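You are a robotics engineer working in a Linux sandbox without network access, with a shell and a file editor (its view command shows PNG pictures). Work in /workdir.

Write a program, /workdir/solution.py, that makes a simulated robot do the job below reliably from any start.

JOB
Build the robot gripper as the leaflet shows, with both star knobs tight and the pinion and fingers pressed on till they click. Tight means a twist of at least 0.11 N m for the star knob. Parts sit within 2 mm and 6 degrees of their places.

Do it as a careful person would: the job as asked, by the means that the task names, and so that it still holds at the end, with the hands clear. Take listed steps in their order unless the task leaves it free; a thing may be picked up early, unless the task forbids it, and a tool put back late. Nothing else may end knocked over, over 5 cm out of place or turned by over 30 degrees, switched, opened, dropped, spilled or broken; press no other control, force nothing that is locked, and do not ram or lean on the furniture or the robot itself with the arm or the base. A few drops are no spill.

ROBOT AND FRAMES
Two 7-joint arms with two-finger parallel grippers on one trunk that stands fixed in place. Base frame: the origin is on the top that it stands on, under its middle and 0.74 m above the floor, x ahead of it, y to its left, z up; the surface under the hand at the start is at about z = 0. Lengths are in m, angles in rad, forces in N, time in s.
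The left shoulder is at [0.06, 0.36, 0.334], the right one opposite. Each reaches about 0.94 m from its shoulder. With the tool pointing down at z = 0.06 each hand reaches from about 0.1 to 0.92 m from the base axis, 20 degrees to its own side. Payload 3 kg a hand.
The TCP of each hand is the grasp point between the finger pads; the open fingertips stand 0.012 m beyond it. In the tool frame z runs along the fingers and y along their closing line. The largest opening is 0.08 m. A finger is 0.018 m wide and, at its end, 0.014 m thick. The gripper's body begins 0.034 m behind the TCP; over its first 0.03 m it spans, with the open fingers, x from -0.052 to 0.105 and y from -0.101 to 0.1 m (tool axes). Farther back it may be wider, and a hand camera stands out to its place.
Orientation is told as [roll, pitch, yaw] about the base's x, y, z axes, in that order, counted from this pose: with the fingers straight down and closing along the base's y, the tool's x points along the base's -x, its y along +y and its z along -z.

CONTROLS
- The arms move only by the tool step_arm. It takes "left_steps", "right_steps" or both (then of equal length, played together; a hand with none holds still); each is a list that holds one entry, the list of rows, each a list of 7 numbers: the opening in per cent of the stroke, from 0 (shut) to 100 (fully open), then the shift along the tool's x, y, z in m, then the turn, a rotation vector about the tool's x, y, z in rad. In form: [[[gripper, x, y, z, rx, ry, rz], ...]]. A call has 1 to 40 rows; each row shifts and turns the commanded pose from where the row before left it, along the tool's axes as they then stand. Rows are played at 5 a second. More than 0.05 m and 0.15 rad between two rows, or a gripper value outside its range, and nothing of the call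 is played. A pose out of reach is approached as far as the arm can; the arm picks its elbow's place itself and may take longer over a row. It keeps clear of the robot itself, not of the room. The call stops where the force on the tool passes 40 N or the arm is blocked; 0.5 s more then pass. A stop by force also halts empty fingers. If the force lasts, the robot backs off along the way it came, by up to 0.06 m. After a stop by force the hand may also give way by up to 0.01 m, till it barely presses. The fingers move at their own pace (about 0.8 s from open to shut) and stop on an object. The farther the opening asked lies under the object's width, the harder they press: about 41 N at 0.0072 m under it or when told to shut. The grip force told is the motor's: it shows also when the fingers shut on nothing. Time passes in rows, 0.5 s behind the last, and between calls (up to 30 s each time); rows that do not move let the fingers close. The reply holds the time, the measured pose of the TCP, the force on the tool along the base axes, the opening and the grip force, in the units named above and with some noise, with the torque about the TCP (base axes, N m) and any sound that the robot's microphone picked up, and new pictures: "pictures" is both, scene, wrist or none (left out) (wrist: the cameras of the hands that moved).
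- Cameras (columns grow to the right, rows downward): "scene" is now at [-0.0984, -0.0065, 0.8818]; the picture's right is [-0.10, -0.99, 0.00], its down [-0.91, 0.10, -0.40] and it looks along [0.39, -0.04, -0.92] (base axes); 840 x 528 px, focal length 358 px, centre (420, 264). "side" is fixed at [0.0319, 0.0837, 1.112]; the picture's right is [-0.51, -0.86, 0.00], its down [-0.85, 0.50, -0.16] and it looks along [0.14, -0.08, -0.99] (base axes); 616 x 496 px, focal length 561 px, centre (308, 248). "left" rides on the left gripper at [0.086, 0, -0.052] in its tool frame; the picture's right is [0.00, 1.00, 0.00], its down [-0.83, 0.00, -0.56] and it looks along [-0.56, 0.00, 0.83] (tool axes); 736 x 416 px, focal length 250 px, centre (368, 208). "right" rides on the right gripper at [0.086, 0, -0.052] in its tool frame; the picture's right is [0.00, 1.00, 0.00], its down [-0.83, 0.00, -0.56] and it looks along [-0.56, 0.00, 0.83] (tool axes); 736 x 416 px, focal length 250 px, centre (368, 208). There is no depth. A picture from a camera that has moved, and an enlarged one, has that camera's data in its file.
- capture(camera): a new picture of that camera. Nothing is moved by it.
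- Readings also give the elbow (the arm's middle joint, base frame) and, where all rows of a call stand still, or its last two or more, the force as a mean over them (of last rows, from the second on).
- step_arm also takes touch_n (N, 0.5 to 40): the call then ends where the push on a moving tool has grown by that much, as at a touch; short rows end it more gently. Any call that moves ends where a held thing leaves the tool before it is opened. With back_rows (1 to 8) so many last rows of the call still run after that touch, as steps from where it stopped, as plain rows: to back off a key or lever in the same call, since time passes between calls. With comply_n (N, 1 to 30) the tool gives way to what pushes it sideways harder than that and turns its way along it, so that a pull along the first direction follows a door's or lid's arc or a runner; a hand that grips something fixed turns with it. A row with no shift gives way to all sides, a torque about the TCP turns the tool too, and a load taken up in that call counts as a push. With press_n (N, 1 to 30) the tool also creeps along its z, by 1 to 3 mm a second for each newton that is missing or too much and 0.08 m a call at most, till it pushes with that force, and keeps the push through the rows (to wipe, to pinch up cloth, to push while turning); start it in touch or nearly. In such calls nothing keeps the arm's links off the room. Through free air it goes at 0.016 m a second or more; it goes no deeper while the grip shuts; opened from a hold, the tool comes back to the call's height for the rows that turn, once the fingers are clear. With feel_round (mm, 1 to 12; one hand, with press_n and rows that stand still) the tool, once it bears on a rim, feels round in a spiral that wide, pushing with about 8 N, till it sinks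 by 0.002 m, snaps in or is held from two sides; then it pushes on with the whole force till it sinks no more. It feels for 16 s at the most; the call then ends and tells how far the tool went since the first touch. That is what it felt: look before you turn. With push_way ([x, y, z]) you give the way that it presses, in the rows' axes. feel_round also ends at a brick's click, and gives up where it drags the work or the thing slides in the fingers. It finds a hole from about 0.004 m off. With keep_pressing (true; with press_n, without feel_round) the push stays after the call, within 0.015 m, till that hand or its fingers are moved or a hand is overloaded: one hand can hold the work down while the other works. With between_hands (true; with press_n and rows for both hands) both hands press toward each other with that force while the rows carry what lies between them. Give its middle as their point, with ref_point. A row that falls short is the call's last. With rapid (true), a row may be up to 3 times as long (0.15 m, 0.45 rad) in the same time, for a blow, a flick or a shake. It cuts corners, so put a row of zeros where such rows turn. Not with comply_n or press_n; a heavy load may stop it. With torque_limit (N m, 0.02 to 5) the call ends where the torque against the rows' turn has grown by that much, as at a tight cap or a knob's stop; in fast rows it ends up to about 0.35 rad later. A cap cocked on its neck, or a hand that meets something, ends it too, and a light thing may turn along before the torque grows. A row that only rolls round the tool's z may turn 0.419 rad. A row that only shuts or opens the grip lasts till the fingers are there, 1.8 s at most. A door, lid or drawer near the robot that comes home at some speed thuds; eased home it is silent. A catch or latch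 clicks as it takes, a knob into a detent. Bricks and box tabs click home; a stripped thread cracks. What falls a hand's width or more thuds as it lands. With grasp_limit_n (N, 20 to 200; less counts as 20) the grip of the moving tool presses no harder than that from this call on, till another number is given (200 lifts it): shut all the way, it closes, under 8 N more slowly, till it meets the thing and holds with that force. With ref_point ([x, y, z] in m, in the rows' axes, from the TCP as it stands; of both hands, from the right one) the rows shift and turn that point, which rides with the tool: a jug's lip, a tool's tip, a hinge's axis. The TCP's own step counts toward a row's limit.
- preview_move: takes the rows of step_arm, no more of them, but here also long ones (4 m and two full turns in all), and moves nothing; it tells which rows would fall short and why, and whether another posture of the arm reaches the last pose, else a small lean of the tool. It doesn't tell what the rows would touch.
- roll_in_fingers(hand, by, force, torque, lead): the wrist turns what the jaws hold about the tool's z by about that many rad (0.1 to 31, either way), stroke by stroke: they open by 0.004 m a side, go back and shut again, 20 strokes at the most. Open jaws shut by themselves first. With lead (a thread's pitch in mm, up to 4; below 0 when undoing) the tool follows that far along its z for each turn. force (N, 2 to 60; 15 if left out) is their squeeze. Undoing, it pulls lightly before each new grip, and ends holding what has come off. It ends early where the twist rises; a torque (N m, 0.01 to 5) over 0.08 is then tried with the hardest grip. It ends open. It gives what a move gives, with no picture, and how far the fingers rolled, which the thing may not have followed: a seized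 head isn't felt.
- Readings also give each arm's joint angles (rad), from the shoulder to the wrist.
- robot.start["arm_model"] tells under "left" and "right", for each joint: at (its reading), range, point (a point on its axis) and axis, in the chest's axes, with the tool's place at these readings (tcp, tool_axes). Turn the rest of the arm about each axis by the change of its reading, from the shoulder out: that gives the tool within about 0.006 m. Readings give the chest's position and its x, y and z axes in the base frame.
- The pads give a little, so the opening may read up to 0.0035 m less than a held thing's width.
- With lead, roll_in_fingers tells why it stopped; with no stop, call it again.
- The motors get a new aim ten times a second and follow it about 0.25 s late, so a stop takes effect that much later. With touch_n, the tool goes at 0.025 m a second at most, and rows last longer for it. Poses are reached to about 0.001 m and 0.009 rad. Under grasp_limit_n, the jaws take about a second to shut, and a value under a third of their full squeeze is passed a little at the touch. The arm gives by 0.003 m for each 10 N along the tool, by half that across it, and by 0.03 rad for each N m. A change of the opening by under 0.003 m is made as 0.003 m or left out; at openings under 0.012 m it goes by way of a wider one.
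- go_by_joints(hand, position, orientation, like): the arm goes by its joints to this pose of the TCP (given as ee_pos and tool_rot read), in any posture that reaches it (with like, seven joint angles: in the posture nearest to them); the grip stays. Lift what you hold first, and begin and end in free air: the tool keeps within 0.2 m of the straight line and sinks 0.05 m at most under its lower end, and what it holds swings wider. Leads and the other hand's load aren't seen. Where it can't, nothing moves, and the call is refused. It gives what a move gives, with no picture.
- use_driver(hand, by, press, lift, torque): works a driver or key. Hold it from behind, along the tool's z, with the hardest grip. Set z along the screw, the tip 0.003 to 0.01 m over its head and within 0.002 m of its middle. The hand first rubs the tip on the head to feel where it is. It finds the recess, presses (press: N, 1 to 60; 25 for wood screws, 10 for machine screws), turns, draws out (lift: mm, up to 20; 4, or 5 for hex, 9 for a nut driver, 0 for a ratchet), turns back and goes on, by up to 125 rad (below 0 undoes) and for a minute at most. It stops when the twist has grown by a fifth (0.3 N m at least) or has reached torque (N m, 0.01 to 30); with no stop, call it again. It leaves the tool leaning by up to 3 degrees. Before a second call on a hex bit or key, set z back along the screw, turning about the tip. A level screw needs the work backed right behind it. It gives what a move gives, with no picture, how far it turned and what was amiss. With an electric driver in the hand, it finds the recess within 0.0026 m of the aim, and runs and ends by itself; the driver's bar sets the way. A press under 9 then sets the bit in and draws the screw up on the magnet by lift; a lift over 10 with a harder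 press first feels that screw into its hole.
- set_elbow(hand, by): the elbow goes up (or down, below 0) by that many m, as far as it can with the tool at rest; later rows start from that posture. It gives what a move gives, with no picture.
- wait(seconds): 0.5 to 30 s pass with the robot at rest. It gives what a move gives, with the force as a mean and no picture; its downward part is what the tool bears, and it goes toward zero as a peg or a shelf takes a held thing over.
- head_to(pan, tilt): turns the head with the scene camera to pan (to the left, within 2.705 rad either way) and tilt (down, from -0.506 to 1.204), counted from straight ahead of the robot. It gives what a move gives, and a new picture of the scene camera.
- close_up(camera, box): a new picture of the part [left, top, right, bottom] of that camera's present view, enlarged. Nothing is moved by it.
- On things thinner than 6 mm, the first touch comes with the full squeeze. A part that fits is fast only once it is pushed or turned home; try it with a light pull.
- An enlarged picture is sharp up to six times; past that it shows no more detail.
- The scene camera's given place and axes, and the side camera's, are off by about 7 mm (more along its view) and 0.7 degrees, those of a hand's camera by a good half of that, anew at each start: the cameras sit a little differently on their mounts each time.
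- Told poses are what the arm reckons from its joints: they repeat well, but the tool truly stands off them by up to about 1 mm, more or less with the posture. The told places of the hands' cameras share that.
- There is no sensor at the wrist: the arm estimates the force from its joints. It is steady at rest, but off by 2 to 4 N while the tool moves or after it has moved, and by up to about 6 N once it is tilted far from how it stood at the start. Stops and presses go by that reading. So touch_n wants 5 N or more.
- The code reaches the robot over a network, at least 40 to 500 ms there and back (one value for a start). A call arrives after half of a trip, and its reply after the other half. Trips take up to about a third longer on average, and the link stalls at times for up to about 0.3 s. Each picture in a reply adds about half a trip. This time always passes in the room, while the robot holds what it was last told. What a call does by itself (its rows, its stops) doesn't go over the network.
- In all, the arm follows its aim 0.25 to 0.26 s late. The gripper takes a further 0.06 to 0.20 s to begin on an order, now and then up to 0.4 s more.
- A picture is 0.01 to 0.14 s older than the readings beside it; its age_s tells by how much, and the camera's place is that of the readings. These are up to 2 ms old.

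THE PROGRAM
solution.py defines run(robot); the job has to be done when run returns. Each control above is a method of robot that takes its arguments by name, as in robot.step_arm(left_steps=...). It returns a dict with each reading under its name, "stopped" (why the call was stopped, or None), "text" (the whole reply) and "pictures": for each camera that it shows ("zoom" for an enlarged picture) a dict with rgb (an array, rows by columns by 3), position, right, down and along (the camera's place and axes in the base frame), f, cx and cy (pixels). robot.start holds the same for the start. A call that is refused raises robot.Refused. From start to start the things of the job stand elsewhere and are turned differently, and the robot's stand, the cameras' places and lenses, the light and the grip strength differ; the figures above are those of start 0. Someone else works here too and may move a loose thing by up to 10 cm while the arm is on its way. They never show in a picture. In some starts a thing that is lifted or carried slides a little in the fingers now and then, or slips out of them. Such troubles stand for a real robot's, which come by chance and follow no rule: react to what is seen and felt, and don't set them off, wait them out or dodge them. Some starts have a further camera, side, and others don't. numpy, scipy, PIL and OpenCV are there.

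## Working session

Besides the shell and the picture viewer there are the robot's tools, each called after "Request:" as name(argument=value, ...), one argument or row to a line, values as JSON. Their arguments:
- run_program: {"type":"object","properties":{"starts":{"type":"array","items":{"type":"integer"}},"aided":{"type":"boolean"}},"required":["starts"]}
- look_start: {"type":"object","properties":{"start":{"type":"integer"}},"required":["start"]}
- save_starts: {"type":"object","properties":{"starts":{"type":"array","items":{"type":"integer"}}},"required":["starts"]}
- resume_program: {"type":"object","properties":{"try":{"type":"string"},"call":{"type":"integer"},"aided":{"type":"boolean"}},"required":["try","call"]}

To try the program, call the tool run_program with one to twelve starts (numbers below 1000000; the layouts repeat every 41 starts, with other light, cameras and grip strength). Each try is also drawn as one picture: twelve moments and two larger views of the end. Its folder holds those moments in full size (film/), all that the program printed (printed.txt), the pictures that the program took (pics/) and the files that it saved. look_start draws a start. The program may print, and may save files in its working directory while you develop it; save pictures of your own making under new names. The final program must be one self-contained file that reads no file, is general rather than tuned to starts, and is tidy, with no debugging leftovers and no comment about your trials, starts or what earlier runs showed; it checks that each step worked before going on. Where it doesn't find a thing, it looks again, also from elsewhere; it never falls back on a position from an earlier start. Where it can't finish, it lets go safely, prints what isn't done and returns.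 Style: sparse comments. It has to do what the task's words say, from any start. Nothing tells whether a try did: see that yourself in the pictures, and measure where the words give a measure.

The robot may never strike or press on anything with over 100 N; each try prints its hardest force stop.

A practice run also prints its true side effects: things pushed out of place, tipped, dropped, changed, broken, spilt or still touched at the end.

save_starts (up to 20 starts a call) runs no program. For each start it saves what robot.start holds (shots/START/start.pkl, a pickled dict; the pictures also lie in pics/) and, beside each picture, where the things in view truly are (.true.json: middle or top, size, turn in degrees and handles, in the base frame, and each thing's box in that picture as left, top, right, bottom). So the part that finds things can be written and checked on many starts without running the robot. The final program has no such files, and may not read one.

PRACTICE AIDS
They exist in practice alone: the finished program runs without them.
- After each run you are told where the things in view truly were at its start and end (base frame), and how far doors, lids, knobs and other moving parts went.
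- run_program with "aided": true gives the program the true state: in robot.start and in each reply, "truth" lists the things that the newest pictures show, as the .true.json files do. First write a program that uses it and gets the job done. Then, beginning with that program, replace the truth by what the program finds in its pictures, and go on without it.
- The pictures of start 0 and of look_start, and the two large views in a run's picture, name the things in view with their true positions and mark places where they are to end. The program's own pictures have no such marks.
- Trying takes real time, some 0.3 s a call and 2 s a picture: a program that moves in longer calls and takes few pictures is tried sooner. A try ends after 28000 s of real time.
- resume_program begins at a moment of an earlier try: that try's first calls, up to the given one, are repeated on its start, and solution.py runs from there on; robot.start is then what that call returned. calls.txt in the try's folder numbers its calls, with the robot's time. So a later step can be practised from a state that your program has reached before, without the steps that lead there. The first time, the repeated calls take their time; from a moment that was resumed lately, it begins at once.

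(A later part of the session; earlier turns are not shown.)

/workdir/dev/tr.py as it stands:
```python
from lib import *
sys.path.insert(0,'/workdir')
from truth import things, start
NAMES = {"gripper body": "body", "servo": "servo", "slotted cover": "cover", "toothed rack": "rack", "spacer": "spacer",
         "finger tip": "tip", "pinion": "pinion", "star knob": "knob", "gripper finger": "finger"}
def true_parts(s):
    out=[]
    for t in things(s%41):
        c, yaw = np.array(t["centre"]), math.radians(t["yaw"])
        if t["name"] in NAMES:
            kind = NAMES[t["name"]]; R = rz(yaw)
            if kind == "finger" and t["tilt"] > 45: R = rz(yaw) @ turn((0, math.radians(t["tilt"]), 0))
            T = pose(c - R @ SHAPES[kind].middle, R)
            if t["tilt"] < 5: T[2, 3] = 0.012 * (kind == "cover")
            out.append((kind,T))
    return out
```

```bash
cd /workdir; cat src/75_plan.py src/80_build.py
```

```text
# ---------------------------------------------------------------- the leaflet's steps and the ways to do them

def from_above(x, y, z, width, yaws=(0,)):
    return [Grip(at(x, y, z, yaw) @ pose(R=DOWN), width * MM) for yaw in yaws]


# Each part's seat in the body's frame, and the step whose part carries it.
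Step = namedtuple("Step", "kind seat parent", defaults=(0,))
STEPS = [Step("body", at()), Step("servo", at(-10, 0, 4)), Step("pinion", at(0, 0, 38)),
         Step("rack", at(0, -19, 30)), Step("rack", at(0, 19, 30, PI)),
         Step("spacer", at(64, 0, 30)), Step("spacer", at(-64, 0, 30)), Step("cover", at(0, 0, 48)),
         Step("knob", at(64, 0, 53)), Step("knob", at(-64, 0, 53)),
         Step("finger", at(30, 0, 54, PI), 3), Step("finger", at(-30, 0, 54), 4),
         Step("tip", at(30, 0, 86, PI), 10), Step("tip", at(-30, 0, 86), 11)]
KNOBS = [n for n, step in enumerate(STEPS) if step.kind == "knob"]

# Heights over the seat in mm: where the part meets the work, how far the hand lowers it, and below which it is in.
Fit = namedtuple("Fit", "grips meets lowest inside touch")
FITS = {"servo": Fit(from_above(0, 0, 38, 20, (0, PI)), 27, 8.5, 11, 12),
        "pinion": Fit(from_above(0, 0, 13, 26.2, [PI / 16]), 8, -1, 4.5, 8),
        "rack": Fit(from_above(30, 0, 32.5, 7, (0, PI)), 16, -0.5, 2.5, 12),
        "spacer": Fit(from_above(0, 0, 20, 12), 30, 0.5, 3, 12),
        "cover": Fit(from_above(0, 0, 10, 56), 18, 0, 2.5, 12),
        "knob": Fit(from_above(0, 0, 17, 18.4), 7, 2, 6.5, 5),
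        "finger": Fit(from_above(0, 0, 28.6, 14, (0, PI)), 12, -1, 8, 10),
        "tip": Fit(from_above(0, 0, 22, 20.6) + from_above(0, 0, 22, 14.7, [PI / 2]), 24, -1, 19, 12)}

# Where the shut fingertips press a part home.
THUMBS = {"servo": from_above(-8, 0, 45.4, 0, (0, PI)), "pinion": from_above(0, 0, 20.3, 0),
          "finger": from_above(0, 20, 28.3, 0, (PI / 2, -PI / 2)), "tip": from_above(0, 0, 40.3, 0, (0, PI / 2))}

# How one hand holds the cover while the other rolls the knob at its +x end to and fro.
HOLDS = [at(-66, 0, 50) @ pose(R=turn((0, -math.radians(tilt), 0)) @ rz(side) @ DOWN)
         for side, tilts in ((PI, (55, 65, 75)), (0, (25, 35, 45))) for tilt in tilts]
HOLD_LANE = 0.05
AWKWARD = 2.8
STROKE = PI / 2
ROLLS = np.linspace(0, STROKE, 4)

Way = namedtuple("Way", "cost arm grip seat q")
Team = namedtuple("Team", "cost arm start q hold holder_q")


class Planner(Handler):
    def used_by(self, n):
        """The things that are off the table by step n."""
        return [t for t in self.things if t.kind in {s.kind for s in STEPS[:n]} - {STEPS[n].kind}]

    def way_in(self, n, T, arm, grip):
        """The best way for a hand with that grip down to a seat of a body at T, or None."""
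        kind, spins, found = STEPS[n].kind, SPINS.get(STEPS[n].kind, 1), []
        space = self.space(arm, grip.width + 8 * MM, self.used_by(n))
        for spin in range(0, spins, math.ceil(spins / 8)):
            seat = STEPS[n].seat @ at(yaw=2 * PI * spin / spins)
            lane = space.lane(T @ seat @ grip.T, UP * (FITS[kind].meets + 50) * MM)
            stroke = FULL_STROKE
            if lane and kind == "knob":
                stroke = space.free_roll(nearest(arm.hand, T @ seat @ grip.T, lane[1])[0])
            if lane and stroke > 2:
                found.append(Way(lane[0] + 0.4 * (FULL_STROKE - stroke) + self.effort(arm, lane[1]), arm, grip, seat, lane[1]))
        return min(found, key=lambda way: way.cost, default=None)

    def ways_in(self, n, T, grips):
        return [way for way in (self.way_in(n, T, arm, grip) for arm in self.arms for grip in grips) if way]

    def team(self, n, T):
        """The best way for one hand to roll a knob of a body at T while the other holds the far end, or None."""
        end, skip, options, teams = at(yaw=PI * (STEPS[n].seat[0, 3] < 0)), self.used_by(n), [], []
        for arm in (arm for arm in self.arms if (T @ end)[1, 0] * np.sign(FOOT[arm.hand][1]) > 0.2):
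            space = self.space(arm, 0.03, skip)
            for start in (end @ at(64, 0, 71, yaw) @ pose(R=DOWN) for yaw in np.arange(12) * PI / 6):
                path = [lifted(T @ start, RISE)] + [T @ start @ at(yaw=a) for a in ROLLS]
                stance = space.tool_room(path).min() > 6 * MM and space.stance(path)
                options += [(*stance, arm, start, path)] if stance else []
        for cost, q, arm, start, path in sorted(options, key=lambda o: o[0]):
            if any(team.cost < cost + 0.5 for team in teams):
                break
            Q = [p for S, a in zip(path, (0, *ROLLS)) for p in nearest(arm.hand, S, q + a * np.eye(7)[6])]
            beside = [balls.reshape(-1, 4) for balls in arm_balls(arm.hand, np.array(Q), hand_balls(0.03))]
            space = self.space(self.other(arm), 0.075, skip, beside)
            lanes = [(space.lane(T @ end @ H, -HOLD_LANE * (T @ end @ H)[:3, 2]), end @ H) for H in HOLDS]
            teams += [Team(cost + lane[0], arm, start, q, hold, lane[1]) for lane, hold in lanes if lane]
        return min((team for team in teams if team.cost < AWKWARD), key=lambda team: team.cost, default=None)

    def site_cost(self, T):
        """How awkward the worst of the remaining steps is with the body at T; None if one can't be done."""
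        worst = 0.0
        for n in range(len(self.body.members), len(STEPS)):
            costs = [way.cost for way in self.ways_in(n, T, FITS[STEPS[n].kind].grips)]
            if not costs or T[2, 2] < 0.98:
                return None
            worst = max(worst, min(costs))
        for n in KNOBS[max(len(self.body.members) - 1 - KNOBS[0], 0):]:
            team = self.team(n, T)
            if not team and len(self.body.members) > KNOBS[0]:
                return None
            worst = max(worst, team.cost if team else 2 * AWKWARD)
        return worst

    def good_site(self, T):
        cost = self.site_cost(T)
        return cost if cost is not None and cost < AWKWARD else None

    def move_body(self):
        if len(self.body.members) > 10 or not self.shift(self.body, self.site_cost):
            raise Trouble("there is no way to bring the body to a better place")

    def prospect(self, thing, choices, T):
        """The cost of going on with a thing once it lies at T, or None."""
        if T[2, 2] < 0.98:
            choices = [(2, arm, grip) for grip in regrips(thing.kind, T) if grip.rest[2, 2] > T[2, 2] + 0.3
                       for arm in self.arms]
        return min((pick.cost for pick in self.picks(thing, T, choices, 2)), default=None)

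    def draw_out(self, thing, prospect, skip):
        """Draws a thing out of a corner, or at least toward the open, and tells whether it found a way to try."""
        def leeway(T):
            ball = np.array([[*put(T, thing.shape.middle)[:2], 0.05, 0.0]])
            return min(self.space(arm, 0.0, skip).gap(ball) for arm in self.arms)

        def opener(T):
            return -leeway(T) if leeway(T) > leeway(thing.T) + 0.025 else None

        return leeway(thing.T) < 0.11 and (self.drag(thing, prospect) or self.drag(thing, opener))

    def make_room(self, thing, prospect):
        """Looks closer at a thing that no hand gets to, draws it out of its corner, or moves a neighbour away."""
        for arm in self.hover(thing.middle, 0.12, 1) if thing.source else ():
            self.calibrate(arm) if not arm.calibrated else self.identify(arm, thing)
            self.glance(arm)
            return
        if self.draw_out(thing, prospect, self.things):
            return
        gaps = {t: clearance(t.boxes(), thing.middle) for t in self.things if t is not thing}
        to_body = gaps.pop(self.body)
        for other in sorted((t for t in gaps if gaps[t] < min(0.13, to_body + 0.06)), key=gaps.get):
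            if self.shift(other, lambda T: 0.0 if clearance(other.boxes(T), thing.middle) > 0.14 else None):
                return
        if self.draw_out(thing, prospect, [thing]):
            return
        if to_body > 0.13:
            raise self.forget(thing, f"no hand gets to the {thing.kind}")
        self.move_body()

    def fetch(self, n):
        """Takes a part for step n in a grip that suits its seat, and gives the arm that has it."""
        kind = STEPS[n].kind
        for _ in range(10):
            choices = [way[:3] for way in self.ways_in(n, self.body.T, FITS[kind].grips)]
            things = self.loose(kind)
            things = [t for t in things if t.T[2, 3] > 0.025] or [t for t in things if t.merit > 0.45] or things
            picks = [pick for t in things if t.upright for pick in self.picks(t, t.T, choices)]
            if not choices:
                self.move_body()
            elif not things:
                self.seek(kind)
            elif picks:
                pick = min(picks, key=lambda p: p.cost)
                if self.take(pick):
                    return pick.arm
            elif not any(self.shift(t, partial(self.prospect, t, choices)) for t in things):
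                thing = max(things, key=lambda t: t.source is not None)
                self.make_room(thing, partial(self.prospect, thing, choices))
        raise Trouble(f"no way was found to take a {kind}")


# ---------------------------------------------------------------- building

PECKS = [(0, 0), (1.2, 0), (-1.2, 0), (0, 1.2), (0, -1.2), (2.4, 0), (-2.4, 0)]
SPIRAL = [(r * math.cos(k * PI / 3), r * math.sin(k * PI / 3)) for k, r in enumerate([0, 0, *np.linspace(0.7, 1.5, 14), 0, 0])]
CLICKING = ("pinion", "finger")
PUSH_FITS = CLICKING + ("tip",)
LOOSE = ("rack", "spacer", "cover")
PITCH = 0.8


class Builder(Planner):
    def __init__(self, robot):
        super().__init__(robot)
        self.clicks, self.slides = 0, 0

    def find_body(self, near=None):
        if not self.loose("body"):
            self.search("body", near)
        found = max(self.loose("body"), key=lambda t: t.merit)
        self.body = self.body or found
        self.body.T, self.body.source = found.T, found.source
        self.things = [t for t in self.things if t is not found] + [self.body]

    def prepare(self):
        """Finds the kit, and sees to it that the body stands where both hands can work on it."""
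        if not self.body:
            self.survey()
            self.find_body()
        self.calibrate(min(self.arms, key=lambda arm: (not arm.calibrated, dist(FOOT[arm.hand], self.body.middle))))
        for _ in range(3):
            cost = self.site_cost(self.body.T)
            note("site", self.body.middle, round(heading(self.body.T), 2), cost)  #DEV
            if cost is None:
                self.move_body()
            elif cost < AWKWARD or not self.shift(self.body, self.good_site):
                break
        for arm in self.arms:
            arm.calibrated &= not arm.doubtful
            self.calibrate(arm)

    def see_body(self, arm):
        """Measures the body anew, and gives the picture; it has to be about where the hand was sent for."""
        before = self.body.T
        view = self.identify(arm, self.body)
        moved = offset(before, self.body.T)
        if dist(moved[:3]) > 0.02 or dist(moved[3:]) > 0.3:
            raise Trouble("the body has moved")
        return view

    def measure(self, view, n, ranges):
        """Where a picture shows the part of step n, in the body's frame, and how well."""
        body, screens = self.body, view.screens
        kind, seat = body.members[n]
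        view.screens = screens + [(SHAPES[k], body.T @ S) for m, (k, S) in enumerate(body.members) if m != n]
        T, quality = locate(view, SHAPES[kind], body.T @ seat, ranges, 2 * np.array(ranges))
        snap("member_" + kind, view, [(SHAPES[kind], T)])  #DEV
        note("  member", kind, round(quality, 2), mm(offset(body.T @ STEPS[n].seat, T)))  #DEV
        view.screens = screens
        return inv(body.T) @ T, quality

    def line_up(self, arm, n):
        """Brings a held part just over its seat, and gives the seat."""
        body, (kind, _, parent) = self.body, STEPS[n]
        way = self.way_in(n, body.T, arm, arm.grip)
        if not way:
            raise Trouble(f"the {arm.hand} hand can't get to the {kind}'s seat")
        self.engage(arm, way.q)
        steep, seat = self.see_body(arm), way.seat
        if parent:
            S, quality = self.measure(steep, parent, (0.004, 0.002, 0, 0, 0, 0))
            S = S if quality > 0.25 else body.members[parent][1]
            seat = pose((S - STEPS[parent].seat)[:3, 3] * [1, 1, 0]) @ seat
        if arm.settle(lifted(body.T @ seat, (FITS[kind].meets + 5) * MM) @ inv(arm.hold), 0.005, touch_n=12)["stopped"]:
            raise Trouble(f"the {kind} met something over its seat")
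        if self.has_slid(arm) and self.slides < 2:
            self.slides += 1
            raise Trouble(f"the {kind} slid in the jaws")
        if kind != "cover":
            low = arm.look(body.points(), 0.0)
            body.T, _ = triangulate(steep, low, body.shape, body.T, body.spin)
            snap("near_" + kind, low, [(body.shape, body.T)])  #DEV
        return seat

    def sink(self, arm, seat):
        """Lowers the held part into its seat; where it catches, circles under a light push, then tries to the side."""
        kind = arm.load.kind
        fit, goal = FITS[kind], self.body.T @ seat @ inv(arm.hold)
        for x, y in PECKS:
            aim = goal @ at(x, y)
            arm.settle(lifted(aim, (fit.meets + 2) * MM))
            arm.glide(lifted(aim, fit.lowest * MM), np.clip(fit.meets / 16, 0.7, 1.5) * MM, touch_n=fit.touch)
            note("  in", kind, x, y, mm(offset(self.body.T @ seat, arm.T @ arm.hold)), arm.read("contact_force"))  #DEV
            if kind in PUSH_FITS and arm.T[2, 3] - goal[2, 3] > fit.inside * MM:
                arm.play([arm.aim @ at(*p) for p in SPIRAL], press_n=7)
                note("  spiral", kind, mm(offset(self.body.T @ seat, arm.T @ arm.hold)), arm.read("contact_force"))  #DEV
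            if arm.T[2, 3] - goal[2, 3] < fit.inside * MM:
                return
        raise Trouble(f"the {kind} doesn't go in")

    def press(self, arm, kind):
        """Presses harder and harder till the part clicks, or once if it isn't one that does."""
        for force in (14, 22, 30) if kind in CLICKING else (16,):
            before = arm.T[2, 3]
            arm.play([arm.aim] * 9, press_n=force)
            note("  press", kind, force, mm(arm.T[2, 3]), arm.read("contact_force"), arm.width)  #DEV
            # A hand that gives way with no click is sliding down the part.
            if self.link.clicks > self.clicks or force > 14 and before - arm.T[2, 3] > 2 * MM:
                break
        arm.ease()

    def wind(self, arm, n):
        """Starts a knob on its thread, bearing lightly on it."""
        arm.glide(lifted(arm.aim, -1.5 * MM))
        arm.roll(self.space(arm, 0.027, self.used_by(n)).free_roll(arm.q))

    def mount(self, n):
        kind, self.clicks = STEPS[n].kind, self.link.clicks
        arm = self.fetch(n)
        try:
            seat = self.line_up(arm, n)
            self.sink(arm, seat)
        except Lost as lost:
            # A part that slips out right over its seat may have fallen in.
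            seat = STEPS[n].seat
            if lost.kind != kind or dist(lost.place[:2], (self.body.T @ seat @ arm.grip.T)[:2, 3]) > 0.006:
                raise
        self.body.set_member(n, kind, lifted(seat, 4.5 * MM * (kind == "knob")))
        held, arm.load, self.slides = arm.load, None, 0
        if held and kind == "knob":
            self.wind(arm, n)
        elif held and kind in PUSH_FITS:
            self.press(arm, kind)
        self.let_go(arm, 8 * MM)
        arm.rise(RISE)

    def painted(self, view, kind, T):
        """Whether a picture has a part's colour where the part would be."""
        return paint(colours(view, self.tone), kind)[silhouette(view, SHAPES[kind], T, view.size[::-1]) > 0].mean() > 0.2

    def inspect(self, n, limit):
        """Tells whether the part of step n lies less than limit over its seat, looking from elsewhere if need be."""
        body, (kind, seat, _) = self.body, STEPS[n]
        P, seen = put(body.T @ seat, SHAPES[kind].middle), None
        spin = {"spacer": 0, "knob": PI / 6, "pinion": 0.1}.get(kind, 0.03)
        along, aside = (0.006, 0.002) if kind == "rack" else (0.002, max(limit, 0.003))
        near = [arm for arm in self.arms if dist(arm.T[:3, 3], P + UP * RISE) < 0.06]
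        for arm in itertools.chain(near, self.hover(P, 0.1, 2)):
            view = self.identify(arm, body)
            S, quality = self.measure(view, n, (along, 0.002, 0.005, 0, 0, spin))
            there = quality > 0.38 if kind in ("spacer", "knob") else quality > 0.25 and self.painted(view, kind, body.T @ S)
            seen = S if there else seen
            if there and S[2, 3] - seat[2, 3] < limit and dist(S[:2, 3], seat[:2, 3]) < aside:
                if kind == "knob":
                    body.set_member(n, kind, pose((*seat[:2, 3], S[2, 3]), S[:3, :3]))
                return True
        if n == len(body.members) - 1 and (seen is None or kind in LOOSE):
            body.drop_member()
            self.things += [] if seen is None else [Thing(kind, body.T @ seen)]
            raise Lost(f"the {kind} isn't in its seat", kind, P * [1, 1, 0] if seen is None else None)
        return False

    def go_over(self, n, grips):
        """Brings an empty hand over a seat, and gives its way and its picture of the body."""
        ways = self.ways_in(n, self.body.T, grips)
        if not ways:
            self.move_body()
            raise Trouble(f"no hand got to the {STEPS[n].kind}")
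        way = min(ways, key=lambda way: way.cost)
        way.arm.jaws(0.027)
        self.engage(way.arm, way.q)
        return way, self.see_body(way.arm)

    def thumb(self, n):
        """Presses a part home with the shut fingertips, and tells whether they went all the way down."""
        kind, height = STEPS[n].kind, 1.0
        (_, arm, grip, seat, _), _ = self.go_over(n, THUMBS[kind])
        arm.shut(0.0)
        goal = self.body.T @ pose(self.body.members[n][1][:3, 3], seat[:3, :3]) @ grip.T
        if not arm.glide(lifted(goal, FITS[kind].inside * MM + 0.004), 0.005, touch_n=12)["stopped"]:
            arm.glide(lifted(goal, -4 * MM), 0.001, touch_n=8)
            self.press(arm, kind)
            if kind in CLICKING and self.link.clicks == self.clicks:
                arm.glide(lifted(arm.T, -0.016), 0.0015, touch_n=39)
            height = arm.T[2, 3] - goal[2, 3]
            note("  thumb", kind, mm(height))  #DEV
        arm.rise(RISE)
        arm.jaws(0.04)
        return self.link.clicks > self.clicks if kind in CLICKING else height < 1.5 * MM

    def fit(self, n):
        """Does step n, or what is left of it, and checks it."""
        kind = STEPS[n].kind
        if len(self.body.members) == n:
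            self.mount(n)
        if kind in CLICKING:
            home = self.inspect(n, 8 * MM) and self.link.clicks > self.clicks
        else:
            home = self.inspect(n, (8 if kind == "knob" else 2.2) * MM)
        if not home and not (kind in THUMBS and self.thumb(n) and self.inspect(n, 8 * MM)):
            raise Trouble(f"the {kind} doesn't go home")

    def twist(self, arm, start, force, torque):
        """Rolls a knob by one stroke from that pose of the hand, and tells whether the twist rose to the torque."""
        if arm.settle(start, 0.028)["stopped"]:
            raise Trouble("the jaws don't get round the knob")
        reply = self.link.call("roll_in_fingers", hand=arm.hand, by=STROKE, force=force, torque=torque, lead=PITCH)
        note("  twist", force, torque, mm(offset(start, arm.T)), np.round(arm.q, 2), [(t["centre"][2], t["yaw"]) for t in _S["truth"] if t["name"] in ("star knob", "gripper body") and t["centre"][2] > 0.02])  #DEV
        arm.aim = arm.T
        arm.jaws(0.028)
        return "rose to the torque" in reply["text"]

    def screw_down(self, arm, n, start):
        """Runs a knob down, then tells whether the hardest grip feels it tight too, or turns it no further."""
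        seat = STEPS[n].seat
        height, headings = self.body.members[n][1][2, 3] - seat[2, 3], []
        for k in range(40):
            if self.twist(arm, lifted(start, max(height - k * PITCH * MM * STROKE / (2 * PI), 0)), 15, 0.14):
                break
        self.body.set_member(n, "knob", seat)
        for _ in range(5):
            if self.twist(arm, start, 60, 0.17):
                return True
            arm.glide(lifted(arm.aim, 0.018))
            view = arm.look(put(self.body.T @ seat, SHAPES["knob"].corners), 0.012)
            S, quality = self.measure(view, n, (0.001, 0.001, 0.003, 0, 0, PI / 6))
            headings.append(heading(S) if quality > 0.25 else math.nan)
            if len(headings) > 1 and abs(wrap(headings[-1] - headings[-2], PI / 3)) < 0.12:
                return True
        return False

    def tighten(self, n):
        """Screws a knob down while the other hand keeps the body from turning."""
        body, team = self.body, self.team(n, self.body.T)
        if not team:
            self.move_body()
            raise Trouble("the hands didn't get to the knob together")
        arm, holder = team.arm, self.other(team.arm)
        arm.jaws(0.028)
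        holder.jaws(0.075)
        self.engage(arm, team.q)
        self.see_body(arm)
        self.travel(holder, team.holder_q)
        if holder.glide(body.T @ team.hold, 0.005, touch_n=12)["stopped"] or not holder.shut(0.056):
            raise Trouble("the other hand doesn't get hold of the cover")
        steep = self.see_body(arm)
        if arm.glide(lifted(body.T @ team.start, 0.018), 0.005, touch_n=12)["stopped"]:
            raise Trouble("something is in the way over the knob")
        body.T, _ = triangulate(steep, arm.look(body.points(), 0.0), body.shape, body.T, body.spin)
        tight = self.screw_down(arm, n, body.T @ team.start)
        arm.rise(RISE)
        holder.jaws(0.075)
        holder.glide(nudge(holder.aim, (0, 0, -HOLD_LANE, 0, 0, 0)))
        if not tight or not self.inspect(n, 2 * MM):
            raise Trouble("the knob doesn't come down tight on the cover")
```

```bash
cd /workdir; cat src/90_run.py src/65_scout.py
```

```text
# ---------------------------------------------------------------- the whole job

MISHAPS = (Trouble, ValueError, ArithmeticError, IndexError, cv2.error)


class Job(Builder):
    def back_off(self):
        """Opens the jaws that carry nothing, and lifts the hands out of the work."""
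        for arm in self.arms:
            arm.aim = arm.T
            if not arm.load and arm.opening == 0:
                arm.jaws(arm.width + 0.008)
            load = filling(arm.load.boxes(arm.hold) if arm.load else [])
            if arm.T[2, 3] < 0.2 and self.space(arm, arm.width, load=load).tool_room(arm.T) < 0.02:
                arm.rise(RISE)

    def recover(self, trouble):
        place = getattr(trouble, "place", None)
        self.back_off()
        if self.body and self.body not in self.things + [arm.load for arm in self.arms]:
            self.find_body(place)
        elif place is not None:
            self.seek(trouble.kind, place)
        elif self.body:
            self.glance(min(self.arms, key=lambda arm: arm.T[2, 3]), clutter=True)
        for arm in self.arms:
            if arm.load:
                self.put_aside(arm)

    def persist(self, step, attempts=14):
        """Tries a step till it works, and gives the last trouble if it never does."""
        trouble = None
        for arm in self.arms:
            arm.barred = []
        for _ in range(attempts):
            try:
                if trouble:
                    self.recover(trouble)
                step()
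                return None
            except MISHAPS as mishap:
                trouble = mishap
                dump(self, "trouble")  #DEV
                say("TROUBLE", repr(mishap), "" if isinstance(mishap, Trouble) else __import__("traceback").format_exc())  #DEV
        return trouble

    def withdraw(self):
        """Leaves both hands empty and away from the work."""
        self.back_off()
        for arm in self.arms:
            if arm.load:
                self.put_aside(arm)
        for arm in sorted(self.arms, key=lambda arm: -arm.T[2, 3]):
            self.park(arm)

    def set_down_here(self):
        for arm in self.arms:
            if arm.load:
                self.lower(arm)

    def tasks(self):
        found = [("finding the kit", self.prepare)]
        for n, step in enumerate(STEPS[1:], 1):
            found.append((f"fitting a {step.kind}", partial(self.fit, n)))
            if step.kind == "knob":
                found.append(("tightening a knob", partial(self.tighten, n)))
        return found


def run(robot):
    job = Job(robot)
    tasks = job.tasks()
    tasks = resumed(job, tasks)  #DEV
    for k, (name, step) in enumerate(tasks):
        checkpoint(job, name, len(tasks) - k)  #DEV
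        trouble = job.persist(step)
        if trouble:
            print(f"Stopped, since {trouble}. Not done: {', '.join(name for name, _ in tasks[k:])}.")
            break
    else:
        print("The gripper is built.")
    if job.persist(job.withdraw, 2):
        job.persist(job.set_down_here, 1)
        print("The arms could not be parked.")


# ---------------------------------------------------------------- looking for things

CELLS = np.array(list(itertools.product(np.arange(-0.04, 0.66, 0.02), np.arange(-0.9, 0.62, 0.02), [0.01])))
NOOKS = [(0.09, 0), (0.1, 0.15), (0.1, -0.15), (0.4, 0.2), (0.4, -0.2), (0.3, -0.6), (0.3, 0.5), (0.1, -0.65)]
SURE = 0.33


def overlap(a, b, margin):
    """Whether the middle of one of two things lies in the other, as seen from above."""
    return any(clearance(s.boxes(), t.boxes()[0][0][:3, 3] * [1, 1, 0] + np.linspace(0, 0.02, 5)[:, None] * UP).min() < margin
               for s, t in ((a, b), (b, a)))


def one_sidedness(viewpoints):
    return abs(sum(np.exp(1j * yaw) for _, _, yaw in viewpoints))


class Scout(Rig):
    def __init__(self, robot):
        super().__init__(robot)
        self.tone, self.decoys, self.body, self.latest, self.drift = None, [], None, None, np.zeros(3)

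    def head_view(self, pan=0.0):
        """A picture of the scene camera, shifted by as much as its earlier ones were off."""
        picture = self.link.call("head_to", pan=pan, tilt=1.2)["pictures"]["scene"]
        self.latest = View(dict(picture, position=picture["position"] + self.drift))
        return self.latest

    def map_wall(self):
        """Measures the table's tint and its far edge, and gives the picture."""
        view = self.head_view()
        self.tone = table_tone(view)
        self.walls = [Clutter(pose((far_edge(view, colours(view, self.tone)) + 0.23, 0, 0)), (0.5, 3, 1.2), view)]
        note("wall", self.walls[0].T[0, 3] - 0.25)  #DEV
        return view

    def survey(self):
        """Clears the view, then finds the kit and all that stands around it."""
        self.things, self.bulky, self.clutter = [], [], [Clutter(at(600), (0.44, 2.4, 0.29))]
        self.map_wall()
        for arm in self.arms:
            arm.glide(pose((-0.04, 0, max(0.36 - arm.T[2, 3], 0))) @ arm.T)
        for arm in self.arms:
            self.park(arm)
        views, self.clutter = {"scene": self.map_wall(), **{arm.hand: arm.wide() for arm in self.arms}}, []
        masks = {view: colours(view, self.tone) for view in views.values()}
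        seen = [(score, thing, view) for view in masks for score, thing in bulky_things(view, masks[view])
                if clearance(self.walls[0].boxes(), thing.T[:3, 3]) > 0.06]
        for score, thing, view in sorted(seen, key=lambda s: -s[0]):
            if all(dist(thing.T[:2, 3], t.T[:2, 3]) > (0.4 if t.kind == thing.kind else 0.15) for t in self.bulky):
                thing.refit(view, masks[view])
                self.bulky.append(thing)
                note("bulky", thing.kind, view.tool is None, round(score, 2), thing.T[:2, 3], round(math.degrees(heading(thing.T))))  #DEV
        cells = CELLS
        for camera, view in views.items():
            cells = self.scan(camera, view, cells, SHAPES)
        for view in masks:
            self.map_clutter(view, masks[view])

    def map_clutter(self, view, masks):
        known = self.everything()
        for patch, P in islands(view, ~masks["wood"], masks["wood"], 100 * MM ** 2, 0.02, 0.6):
            outline = view.ground(cv2.findNonZero(patch)[:, 0], 0.008)[:, :2]
            middle, size, angle = cv2.minAreaRect(outline.astype(np.float32))
            steep = dist(P[:2], view.eye[:2]) < 1.2 * view.eye[2]
            if steep and max(size) < 0.17 and min(size) > 0.008 and masks["odd"][patch > 0].mean() > 0.3:
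                thing = Clutter(pose((*middle, 0), rz(math.radians(angle))), (*size, min(0.8 * min(size), 0.06)), view)
                if not any(overlap(thing, t, 0.005 if t.source is view else 0.02) for t in known):
                    self.clutter.append(thing)

    def scan(self, camera, view, cells, kinds):
        """Looks closely at those cells of the table that a wide picture shows, and gives back the others."""
        masks = colours(view, self.tone)
        px = float(view.scale(view.ground(view.size / 2)))
        table = masks["wood"].astype(np.uint8)
        for patch, _ in islands(view, ~masks["wood"], masks["wood"], 0, 0.02, 0.5):
            table |= cv2.dilate(patch, disc(2))
        self.record(view, view, [k for k in kinds if SHAPES[k].radius * px > 22])
        uv = view.project(cells)
        facing = unit(view.eye - cells)
        todo = view.shows(uv, 6) & (sample(table, uv) > 0) & (facing[:, 2] > 0.62) & (facing @ view.T[:3, 2] < -0.3)
        done = np.zeros(len(cells), bool)
        size = np.round(view.size * np.clip(0.75 * MM * px, 1 / 6, 0.6)).astype(int)
        corners = np.array(list(itertools.product(*(np.linspace(0, n, 25).astype(int) for n in view.size - size))))
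        rim = np.minimum(0.025 * px, size / 8)
        inside = (np.abs(uv - (corners + size / 2)[:, None]) < size / 2 - rim).all(2)
        while (inside @ (todo & ~done).astype(int)).max() > min(25, len(cells) // 20):
            best = (inside @ (todo & ~done).astype(int)).argmax()
            picture = self.link.zoom(camera, corners[best], size)
            picture = dict(picture, position=view.told[:3, 3])
            self.record(View(picture, offset(view.told, view.T), view.tool, view.screens), view, kinds)
            done |= inside[best] & todo
        return cells[~done]

    def record(self, view, source, kinds):
        masks, work = colours(view, self.tone), [t for t in self.things if t is self.body]
        view.screens = view.screens + [(t.shape, t.T) for t in work]
        for kind in kinds:
            rivals = self.loose(kind)
            shape = self.body.shape if kind == "body" and self.body and len(self.body.members) > 1 else None
            for merit, T in spot(view, masks, kind, shape, kind == "body" and not self.body):
                if kind in ("pinion", "knob") and T[2, 2] < -0.98:
                    T = T @ pose(R=turn((PI, 0, 0)))
                T = grounded(SHAPES[kind], T, RESTS[kind][0][2, 3])
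                thing = Thing(kind, T, merit - 0.15 * (kind == "spacer" and T[2, 2] < 0.9), source)
                twins = [t for t in rivals if dist(t.middle, thing.middle) < 0.02 + thing.shape.radius / 2][:1]
                rivals = [t for t in rivals if t not in twins]
                twins += [t for t in self.things if t.kind != kind and overlap(thing, t, 0.004)]
                refuted = any(k == kind and dist(P, thing.middle) < 0.02 for k, P in self.decoys)
                sight = np.linspace(thing.middle, view.eye, 200)
                refuted |= clearance([FENCE] + [b for t in self.bulky + work for b in t.boxes()], sight).min() == 0
                beaten = any(t.merit + 0.15 * (t.kind == kind and t.source is not source) > thing.merit for t in twins)
                if thing.merit > SURE and not refuted and not beaten:
                    note("  seen", kind, round(thing.merit, 2), thing.middle, "up", T[2, :3], round(math.degrees(heading(T))))  #DEV
                    self.things = [t for t in self.things if t not in twins] + [thing]
                    self.clutter = [c for c in self.clutter if not (c.source and overlap(c, thing, 0.005))]

    def loose(self, kind):
        return [t for t in self.things if t.kind == kind]

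    def hover(self, P, height, count):
        """Yields an arm each time that its camera is over P, seeing it from another side."""
        options = [(c + self.effort(a, q) + 2 * (not a.calibrated), a, q, yaw)
                   for a in self.arms for c, q, yaw in self.viewpoints(a, P, height)]
        for _ in range(count):
            if options:
                _, arm, q, yaw = min(options, key=lambda o: o[0])
                options = [o for o in options if abs(wrap(o[3] - yaw)) > 1.8]
                self.engage(arm, q)
                if not arm.load:
                    arm.jaws(0.08)
                yield arm

    def lookouts(self, near):
        """Yields (camera, wide picture, cells to scan) from one place after another, beginning near that place."""
        def around(P, radius=0.2):
            return CELLS[np.linalg.norm(CELLS - P, axis=1) < radius]

        for arm in self.hover(near, 0.24, 2) if near is not None else ():
            yield arm.hand, arm.wide(), around(near)
        for arm in self.arms:
            self.park(arm)
        for pan in (0.9, -0.9) if near is None else ():
            yield "scene", self.head_view(pan), around(np.zeros(3))
        yield "scene", self.head_view(), CELLS
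        for arm in self.arms:
            yield arm.hand, arm.wide(), CELLS
        for P in [t.middle * [1, 1, 0] for t in [self.body] if t] + [np.array([*p, 0]) for p in NOOKS]:
            for arm in self.hover(P, 0.24, 2):
                yield arm.hand, arm.wide(), around(P, 0.3)

    def search(self, kind, near=None):
        """Looks about for a part of that kind that it didn't know of; only briefly while it knows of another."""
        before = len(self.loose(kind))
        note("search", kind, near)  #DEV
        for k, (camera, view, cells) in enumerate(self.lookouts(near)):
            self.scan(camera, view, cells, [kind])
            if len(self.loose(kind)) > before or before and k > 0:
                return
        self.decoys = []
        raise Trouble(f"no {kind} is to be seen")

    def forget(self, thing, why):
        """Gives up what is known of a thing; a doubtful one is not believed again at that place."""
        self.things.remove(thing)
        self.decoys += [(thing.kind, thing.middle)] * bool(thing.merit < 0.5)
        return Lost(why, thing.kind, thing.middle * [1, 1, 0] if thing.merit > 0.5 else None)

    def identify(self, arm, thing):
        """Measures a thing from close by, and gives the picture."""
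        view = arm.look(thing.points(), 0.016 + thing.source.slack if thing.source else 0.012)
        masks, fits = colours(view, self.tone), []
        if thing is not self.body and self.body in self.things:
            view.screens.append((self.body.shape, self.body.T))
        options = [thing.T]
        if arm.calibrated and thing.kind in ("body", "servo") and (thing.source or len(thing.members) == 1):
            hub = pose(put(thing.T, (0, 0, 0.015)))
            options.append(hub @ at(yaw=PI) @ inv(hub) @ thing.T)
        for T in options:
            T, quality = slide(view, thing.shape, T, 0.012 if thing.source else 0.006, thing.spin)
            fits.append((quality * (1.1 if thing.upright else 1), T))
        if max(f[0] for f in fits) < 0.33 or thing is not self.body:
            found = spot(view, masks, thing.kind, thing.shape if len(thing.members) > 1 else None,
                         thing is self.body and thing.upright)
            fits += [(merit, T) for merit, T in found if dist(put(T, thing.shape.middle), thing.middle) < 0.16]
        fits = [(merit, T, [t for t in self.loose(thing.kind) if t is not thing and t is not self.body
                            and dist(t.middle, put(T, thing.shape.middle)) < 0.015]) for merit, T in fits]
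        merit, T, doubles = max(fits, key=lambda f: f[0] / (1.5 if f[2] else 1))
        snap("see_" + thing.kind, view, [(thing.shape, T)])  #DEV
        note("identify", thing.kind, arm.hand, [round(f[0], 2) for f in fits], mm(put(T, thing.shape.middle) - thing.middle), "up", T[2, :3], "z", mm(T[2, 3]))  #DEV
        if merit < (0.2 if thing is self.body else 0.27):
            raise self.forget(thing, f"the {thing.kind} isn't where it was")
        self.correct(thing.source, (put(T, thing.shape.middle) - thing.middle) * [1, 1, 0])
        self.things = [t for t in self.things if t not in doubles]
        thing.T, thing.merit, thing.source = T, 1.0, None
        self.clutter = [c for c in self.clutter if not (c.source and overlap(c, thing, 0.005))]
        return view

    def correct(self, source, error):
        """What one picture showed is off by about the same amount all over."""
        if source and dist(error) < source.slack:
            source.slack = 0.012
            self.drift = self.drift + error * (source is self.latest)
            for thing in self.everything():
                if thing.source is source:
                    thing.T = pose(error) @ thing.T

    def glance(self, arm, clutter=False):
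        """Measures the leaflet or carton next to a hand anew and, if asked, maps what else lies there."""
        near = [t for t in self.bulky if clearance(t.boxes(), arm.T[:3, 3] - UP * 0.02) < 0.14]
        if arm.calibrated and (near or clutter):
            view = arm.wide()
            masks = colours(view, self.tone)
            for thing in near:
                thing.refit(view, masks)
            if clutter:
                self.map_clutter(view, masks)

    def calibrate(self, arm):
        """Finds how the hand's camera sits, from four views of the body."""
        if arm.calibrated:
            return
        body, views = self.body, []
        arm.jaws(0.08)
        options = (list(itertools.combinations(self.viewpoints(arm, body.middle, height), 4)) for height in (0.11, 0.18))
        sets = next(filter(None, options), None)
        if not sets or not body.upright:
            raise self.forget(body, f"the {arm.hand} hand can't get over the body")
        best = min(sets, key=lambda s: sum(o[0] for o in s) + 2 * one_sidedness(s))
        note("  views", arm.hand, round(one_sidedness(best), 2))  #DEV
        for _, q, _ in sorted(best, key=lambda o: o[1][6], reverse=bool(arm.q[6] > 0)):
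            self.engage(arm, q)
            views.append(arm.look(body.points(), 0.012) if views else self.identify(arm, body))
        result = hand_eye(views, body.shape, lifted(body.T, -body.T[2, 3]))
        if result is None:
            raise self.forget(body, "the views of the body don't agree")
        (arm.mount, body.T), arm.calibrated, arm.doubtful = result, True, one_sidedness(best) > 1.5
        self.identify(arm, body)
```

```bash
cd /workdir; for i in $(seq 1 56); do if pgrep -f dev/mock.py >/dev/null; then sleep 10; else break; fi; done; wc -l /tmp/m0.txt
```

```text
30 /tmp/m0.txt
```

```bash
cd /workdir; for i in $(seq 1 56); do if pgrep -f dev/mock.py >/dev/null; then sleep 10; else break; fi; done; cut -c1-260 /tmp/allmock_out.txt
```

```text
L0 calls 420 t 752 short 0 cpu 27 | rack [0.28 0.1 ] 3s | knob [ 0.22 -0.16] 2s | finger [ 0.25 -0.01] 4s | finger [ 0.21 -0.19] 4s | F [0.27 0.02] 4s | F [0.26 0.03] 4s | OK
L1 calls 424 t 772 short 0 cpu 26 | body [0.34 0. ] 6s | servo [0.2 0.06] 3s | F [ 0.26 -0.19] 4s | F [ 0.32 -0.21] 3s | tip [ 0.36 -0.2 ] 2s | OK
L2 calls 430 t 781 short 0 cpu 29 | body [0.28 0. ] 6s | pinion False [ 0.15 -0.27] 0s | cover [ 0.46 -0.14] 3s | F [ 0.3 -0.21] 5s | F [ 0.4 -0.17] 5s | OK
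L3 calls 422 t 755 short 3 cpu 35 | body [0.34 0.12] 5s | servo [0.38 0.32] 2s | knob [0.2 0. ] 3s | F [0.21 0.02] 6s | finger [ 0.22 -0.08] 4s | F [ 0.25 -0.06] 3s | tip [ 0.26 -0.08] 2s | OK
L4 calls 399 t 707 short 0 cpu 27 | body [0.26 0. ] 7s | rack [0.4 0.18] 2s | F [0.41 0.16] 4s | finger [ 0.37 -0.03] 4s | F [ 0.39 -0.04] 4s | OK
L5 calls 389 t 703 short 0 cpu 45 | body [0.36 0.06] 15s | rack [0.38 0.34] 3s | F [0.2 0.17] 5s | F [ 0.19 -0.04] 5s | OK
L6 calls 440 t 802 short 0 cpu 51 | body [ 0.3 -0.12] 20s | cover False [ 0.38 -0.32] 0s | cover False [ 0.38 -0.32] 1s | finger [0.3 0.12] 5s | finger [0.47 0.17] 4s | F [0.3 0.11] 6s | F [0.3 0.11] 5s | OK
L7 calls 399 t 735 short 0 cpu 26 | body [0.32 0.08] 7s | F [ 0.3 -0.11] 3s | F [ 0.26 -0.13] 5s | OK
L8 calls 387 t 696 short 0 cpu 31 | body [0.3 0.02] 7s | F [0.3 0.21] 4s | finger [ 0.29 -0.13] 3s | OK
L9 calls 378 t 676 short 0 cpu 39 | body [0.24 0.06] 23s | F [ 0.37 -0.1 ] 4s | F [ 0.24 -0.15] 4s | OK
L10 calls 414 t 755 short 0 cpu 24 | knob [0.22 0.08] 3s | finger [0.21 0.11] 4s | F [0.3 0.23] 4s | F [0.2 0.09] 5s | tip [0.4 0.12] 2s | OK
L11 calls 425 t 779 short 0 cpu 27 | body [0.38 0.1 ] 5s | servo [0.2 0.12] 2s | rack [0.2 0.04] 2s | spacer [0.24 0.2 ] 3s | F [ 0.23 -0.08] 4s | F [ 0.26 -0.15] 4s | OK
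L12 calls 391 t 703 short 0 cpu 33 | body [ 0.34 -0.08] 13s | finger [ 0.34 -0.28] 4s | F [0.33 0.14] 4s | F [ 0.4 -0.31] 3s | OK
L13 calls 442 t 793 short 0 cpu 29 | body [0.38 0.16] 7s | rack [ 0.34 -0.02] 2s | knob [ 0.3 -0.06] 2s | F [ 0.23 -0.16] 4s | F [ 0.19 -0.04] 4s | tip [ 0.36 -0.04] 2s | OK
L14 calls 434 t 778 short 0 cpu 39 | body [0.28 0.02] 6s | body [0.26 0. ] 10s | rack [0.38 0.2 ] 2s | finger [0.36 0.2 ] 5s | F [ 0.2 -0.19] 4s | F [0.39 0.26] 4s | tip [ 0.36 -0.16] 2s | OK
L15 calls 425 t 754 short 0 cpu 49 | body [ 0.2 -0.12] 4s | body [0.38 0.24] 18s | servo [0.2 0.1] 2s | rack [0.2 0.1] 2s | finger [ 0.43 -0.35] 6s | F [ 0.28 -0.09] 4s | F [ 0.2 -0.01] 4s | OK
L16 calls 389 t 703 short 0 cpu 27 | knob [0.34 0.14] 7s | F [0.34 0.17] 4s | finger [0.34 0.14] 4s | F [0.35 0.16] 4s | OK
L17 calls 450 t 813 short 0 cpu 44 | body [0.32 0.02] 7s | servo [0.28 0.24] 2s | finger [ 0.35 -0.17] 4s | finger [ 0.23 -0.17] 6s | F [0.36 0.23] 4s | F [ 0.2 -0.15] 7s | tip [ 0.36 -0.18] 4s | OK
L18 calls 423 t 755 short 0 cpu 39 | body [0.36 0.12] 7s | servo [0.38 0.34] 3s | finger [0.22 0.06] 4s | finger [ 0.32 -0.08] 4s | F [0.19 0. ] 4s | F [0.21 0.02] 7s | OK
L19 calls 393 t 713 short 0 cpu 38 | body [0.42 0.16] 19s | rack [ 0.32 -0.18] 2s | F [ 0.25 -0.08] 5s | F [ 0.31 -0.02] 4s | OK
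L20 calls 434 t 787 short 0 cpu 59 | body [ 0.2 -0.06] 10s | body [0.42 0.16] 23s | spacer [0.26 0.22] 3s | finger [0.21 0.07] 5s | F [ 0.29 -0.06] 5s | F [ 0.19 -0.06] 5s | OK
L21 calls 429 t 769 short 0 cpu 68 | body [0.2 0.12] 5s | body False [0.2 0.12] 25s | body [0.38 0.16] 15s | !("the hands didn't get to the knob together") | F [ 0.2 -0.01] 5s | F [ 0.29 -0.08] 5s | tip [ 0.26 -0.1 ] 3s | tip [ 0.34 -0.04] 3s | OK
L22 calls 404 t 722 short 0 cpu 24 | body [0.38 0.14] 5s | servo [0.44 0.34] 2s | F [0.22 0.01] 5s | F [ 0.24 -0.05] 4s | OK
L23 calls 410 t 734 short 0 cpu 34 | body [ 0.3 -0.08] 12s | rack [0.36 0.12] 2s | knob [0.4 0.04] 3s | F [0.37 0.06] 3s | finger [0.39 0.09] 4s | F [0.39 0.06] 3s | OK
L24 calls 398 t 711 short 0 cpu 25 | body [0.42 0.2 ] 5s | cover False [ 0.43 -0.12] 1s | F [ 0.27 -0.12] 5s | F [0.29 0.04] 4s | OK
L25 calls 380 t 684 short 0 cpu 28 | body [0.4 0.18] 6s | F [ 0.27 -0.08] 4s | F [ 0.29 -0.12] 12s | OK
L26 calls 141 t 237 short 0 cpu 7 | missing ['spacer'] | body [0.34 0.06] 5s | ABORT search spacer
L27 calls 410 t 729 short 3 cpu 51 | body [0.2 0.04] 7s | body [0.34 0.22] 26s | knob [0.2 0.08] 3s | F [ 0.42 -0.25] 4s | F [ 0.28 -0.03] 5s | OK
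L28 calls 464 t 856 short 2 cpu 70 | body False [0.3 0.16] 30s | servo [0.36 0.36] 2s | rack [0.46 0.3 ] 2s | body [0.32 0.06] 6s | !("the hands didn't get to the knob together") | finger [0.34 0.28] 5s | F [ 0.29 -0.12] 3s | F [0.28 0.29] 4s | tip [ 0.22 -0.1
L29 calls 430 t 780 short 0 cpu 38 | body [0.36 0.06] 7s | spacer [ 0.32 -0.26] 3s | F [ 0.23 -0.08] 7s | finger [ 0.41 -0.15] 4s | F [0.21 0.08] 6s | OK
L30 calls 434 t 784 short 0 cpu 37 | knob False [ 0.14 -0.26] 1s | knob [0.34 0.1 ] 3s | finger [0.37 0.09] 5s | finger [0.18 0.06] 4s | F [0.35 0.12] 5s | F [0.28 0.13] 5s | OK
L31 calls 385 t 693 short 0 cpu 28 | body [0.3 0.02] 9s | rack [0.36 0.24] 2s | F [ 0.28 -0.21] 4s | F [0.42 0.21] 5s | OK
L32 calls 412 t 742 short 6 cpu 33 | rack [ 0.42 -0.32] 9s | rack [0.46 0.38] 2s | finger [ 0.36 -0.04] 4s | F [ 0.28 -0.17] 5s | F [ 0.39 -0.02] 5s | OK
L33 calls 279 t 509 short 0 cpu 300 | body [ 0.34 -0.22] 7s | !('the right arm finds no free way') | STOP
L34 calls 429 t 775 short 0 cpu 33 | body [ 0.32 -0.02] 8s | pinion [0.4 0.24] 2s | rack [0.34 0.2 ] 2s | finger [0.29 0.21] 5s | F [ 0.28 -0.21] 4s | F [0.24 0.19] 4s | tip [0.4 0.16] 2s | OK
L35 calls 405 t 732 short 0 cpu 50 | body [0.24 0.04] 6s | body [ 0.24 -0.04] 21s | finger [0.37 0.07] 5s | F [0.28 0.19] 4s | F [0.39 0.06] 4s | OK
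L36 calls 423 t 778 short 7 cpu 59 | body [0.36 0.22] 33s | F [ 0.24 -0.03] 5s | finger [ 0.22 -0.18] 5s | F [ 0.22 -0.17] 4s | tip [0.28 0. ] 2s | OK
L37 calls 429 t 764 short 0 cpu 48 | body [0.38 0.3 ] 23s | rack [0.32 0.04] 2s | knob [ 0.28 -0.22] 3s | finger [0.23 0.11] 4s | F [ 0.22 -0.09] 3s | F [0.33 0.04] 5s | tip [0.28 0.02] 2s | OK
L38 calls 414 t 748 short 0 cpu 24 | body [0.24 0.06] 6s | rack [0.42 0.16] 2s | cover [0.4 0.18] 1s | F [0.4 0.15] 5s | F [ 0.27 -0.26] 3s | OK
L39 calls 409 t 741 short 0 cpu 29 | knob [0.46 0. ] 4s | F [0.42 0.09] 10s | F [0.36 0.11] 6s | tip [ 0.46 -0.14] 2s | OK
L40 calls 394 t 714 short 0 cpu 24 | body [0.38 0.1 ] 5s | F [ 0.24 -0.09] 6s | F [ 0.25 -0.06] 4s | OK
```

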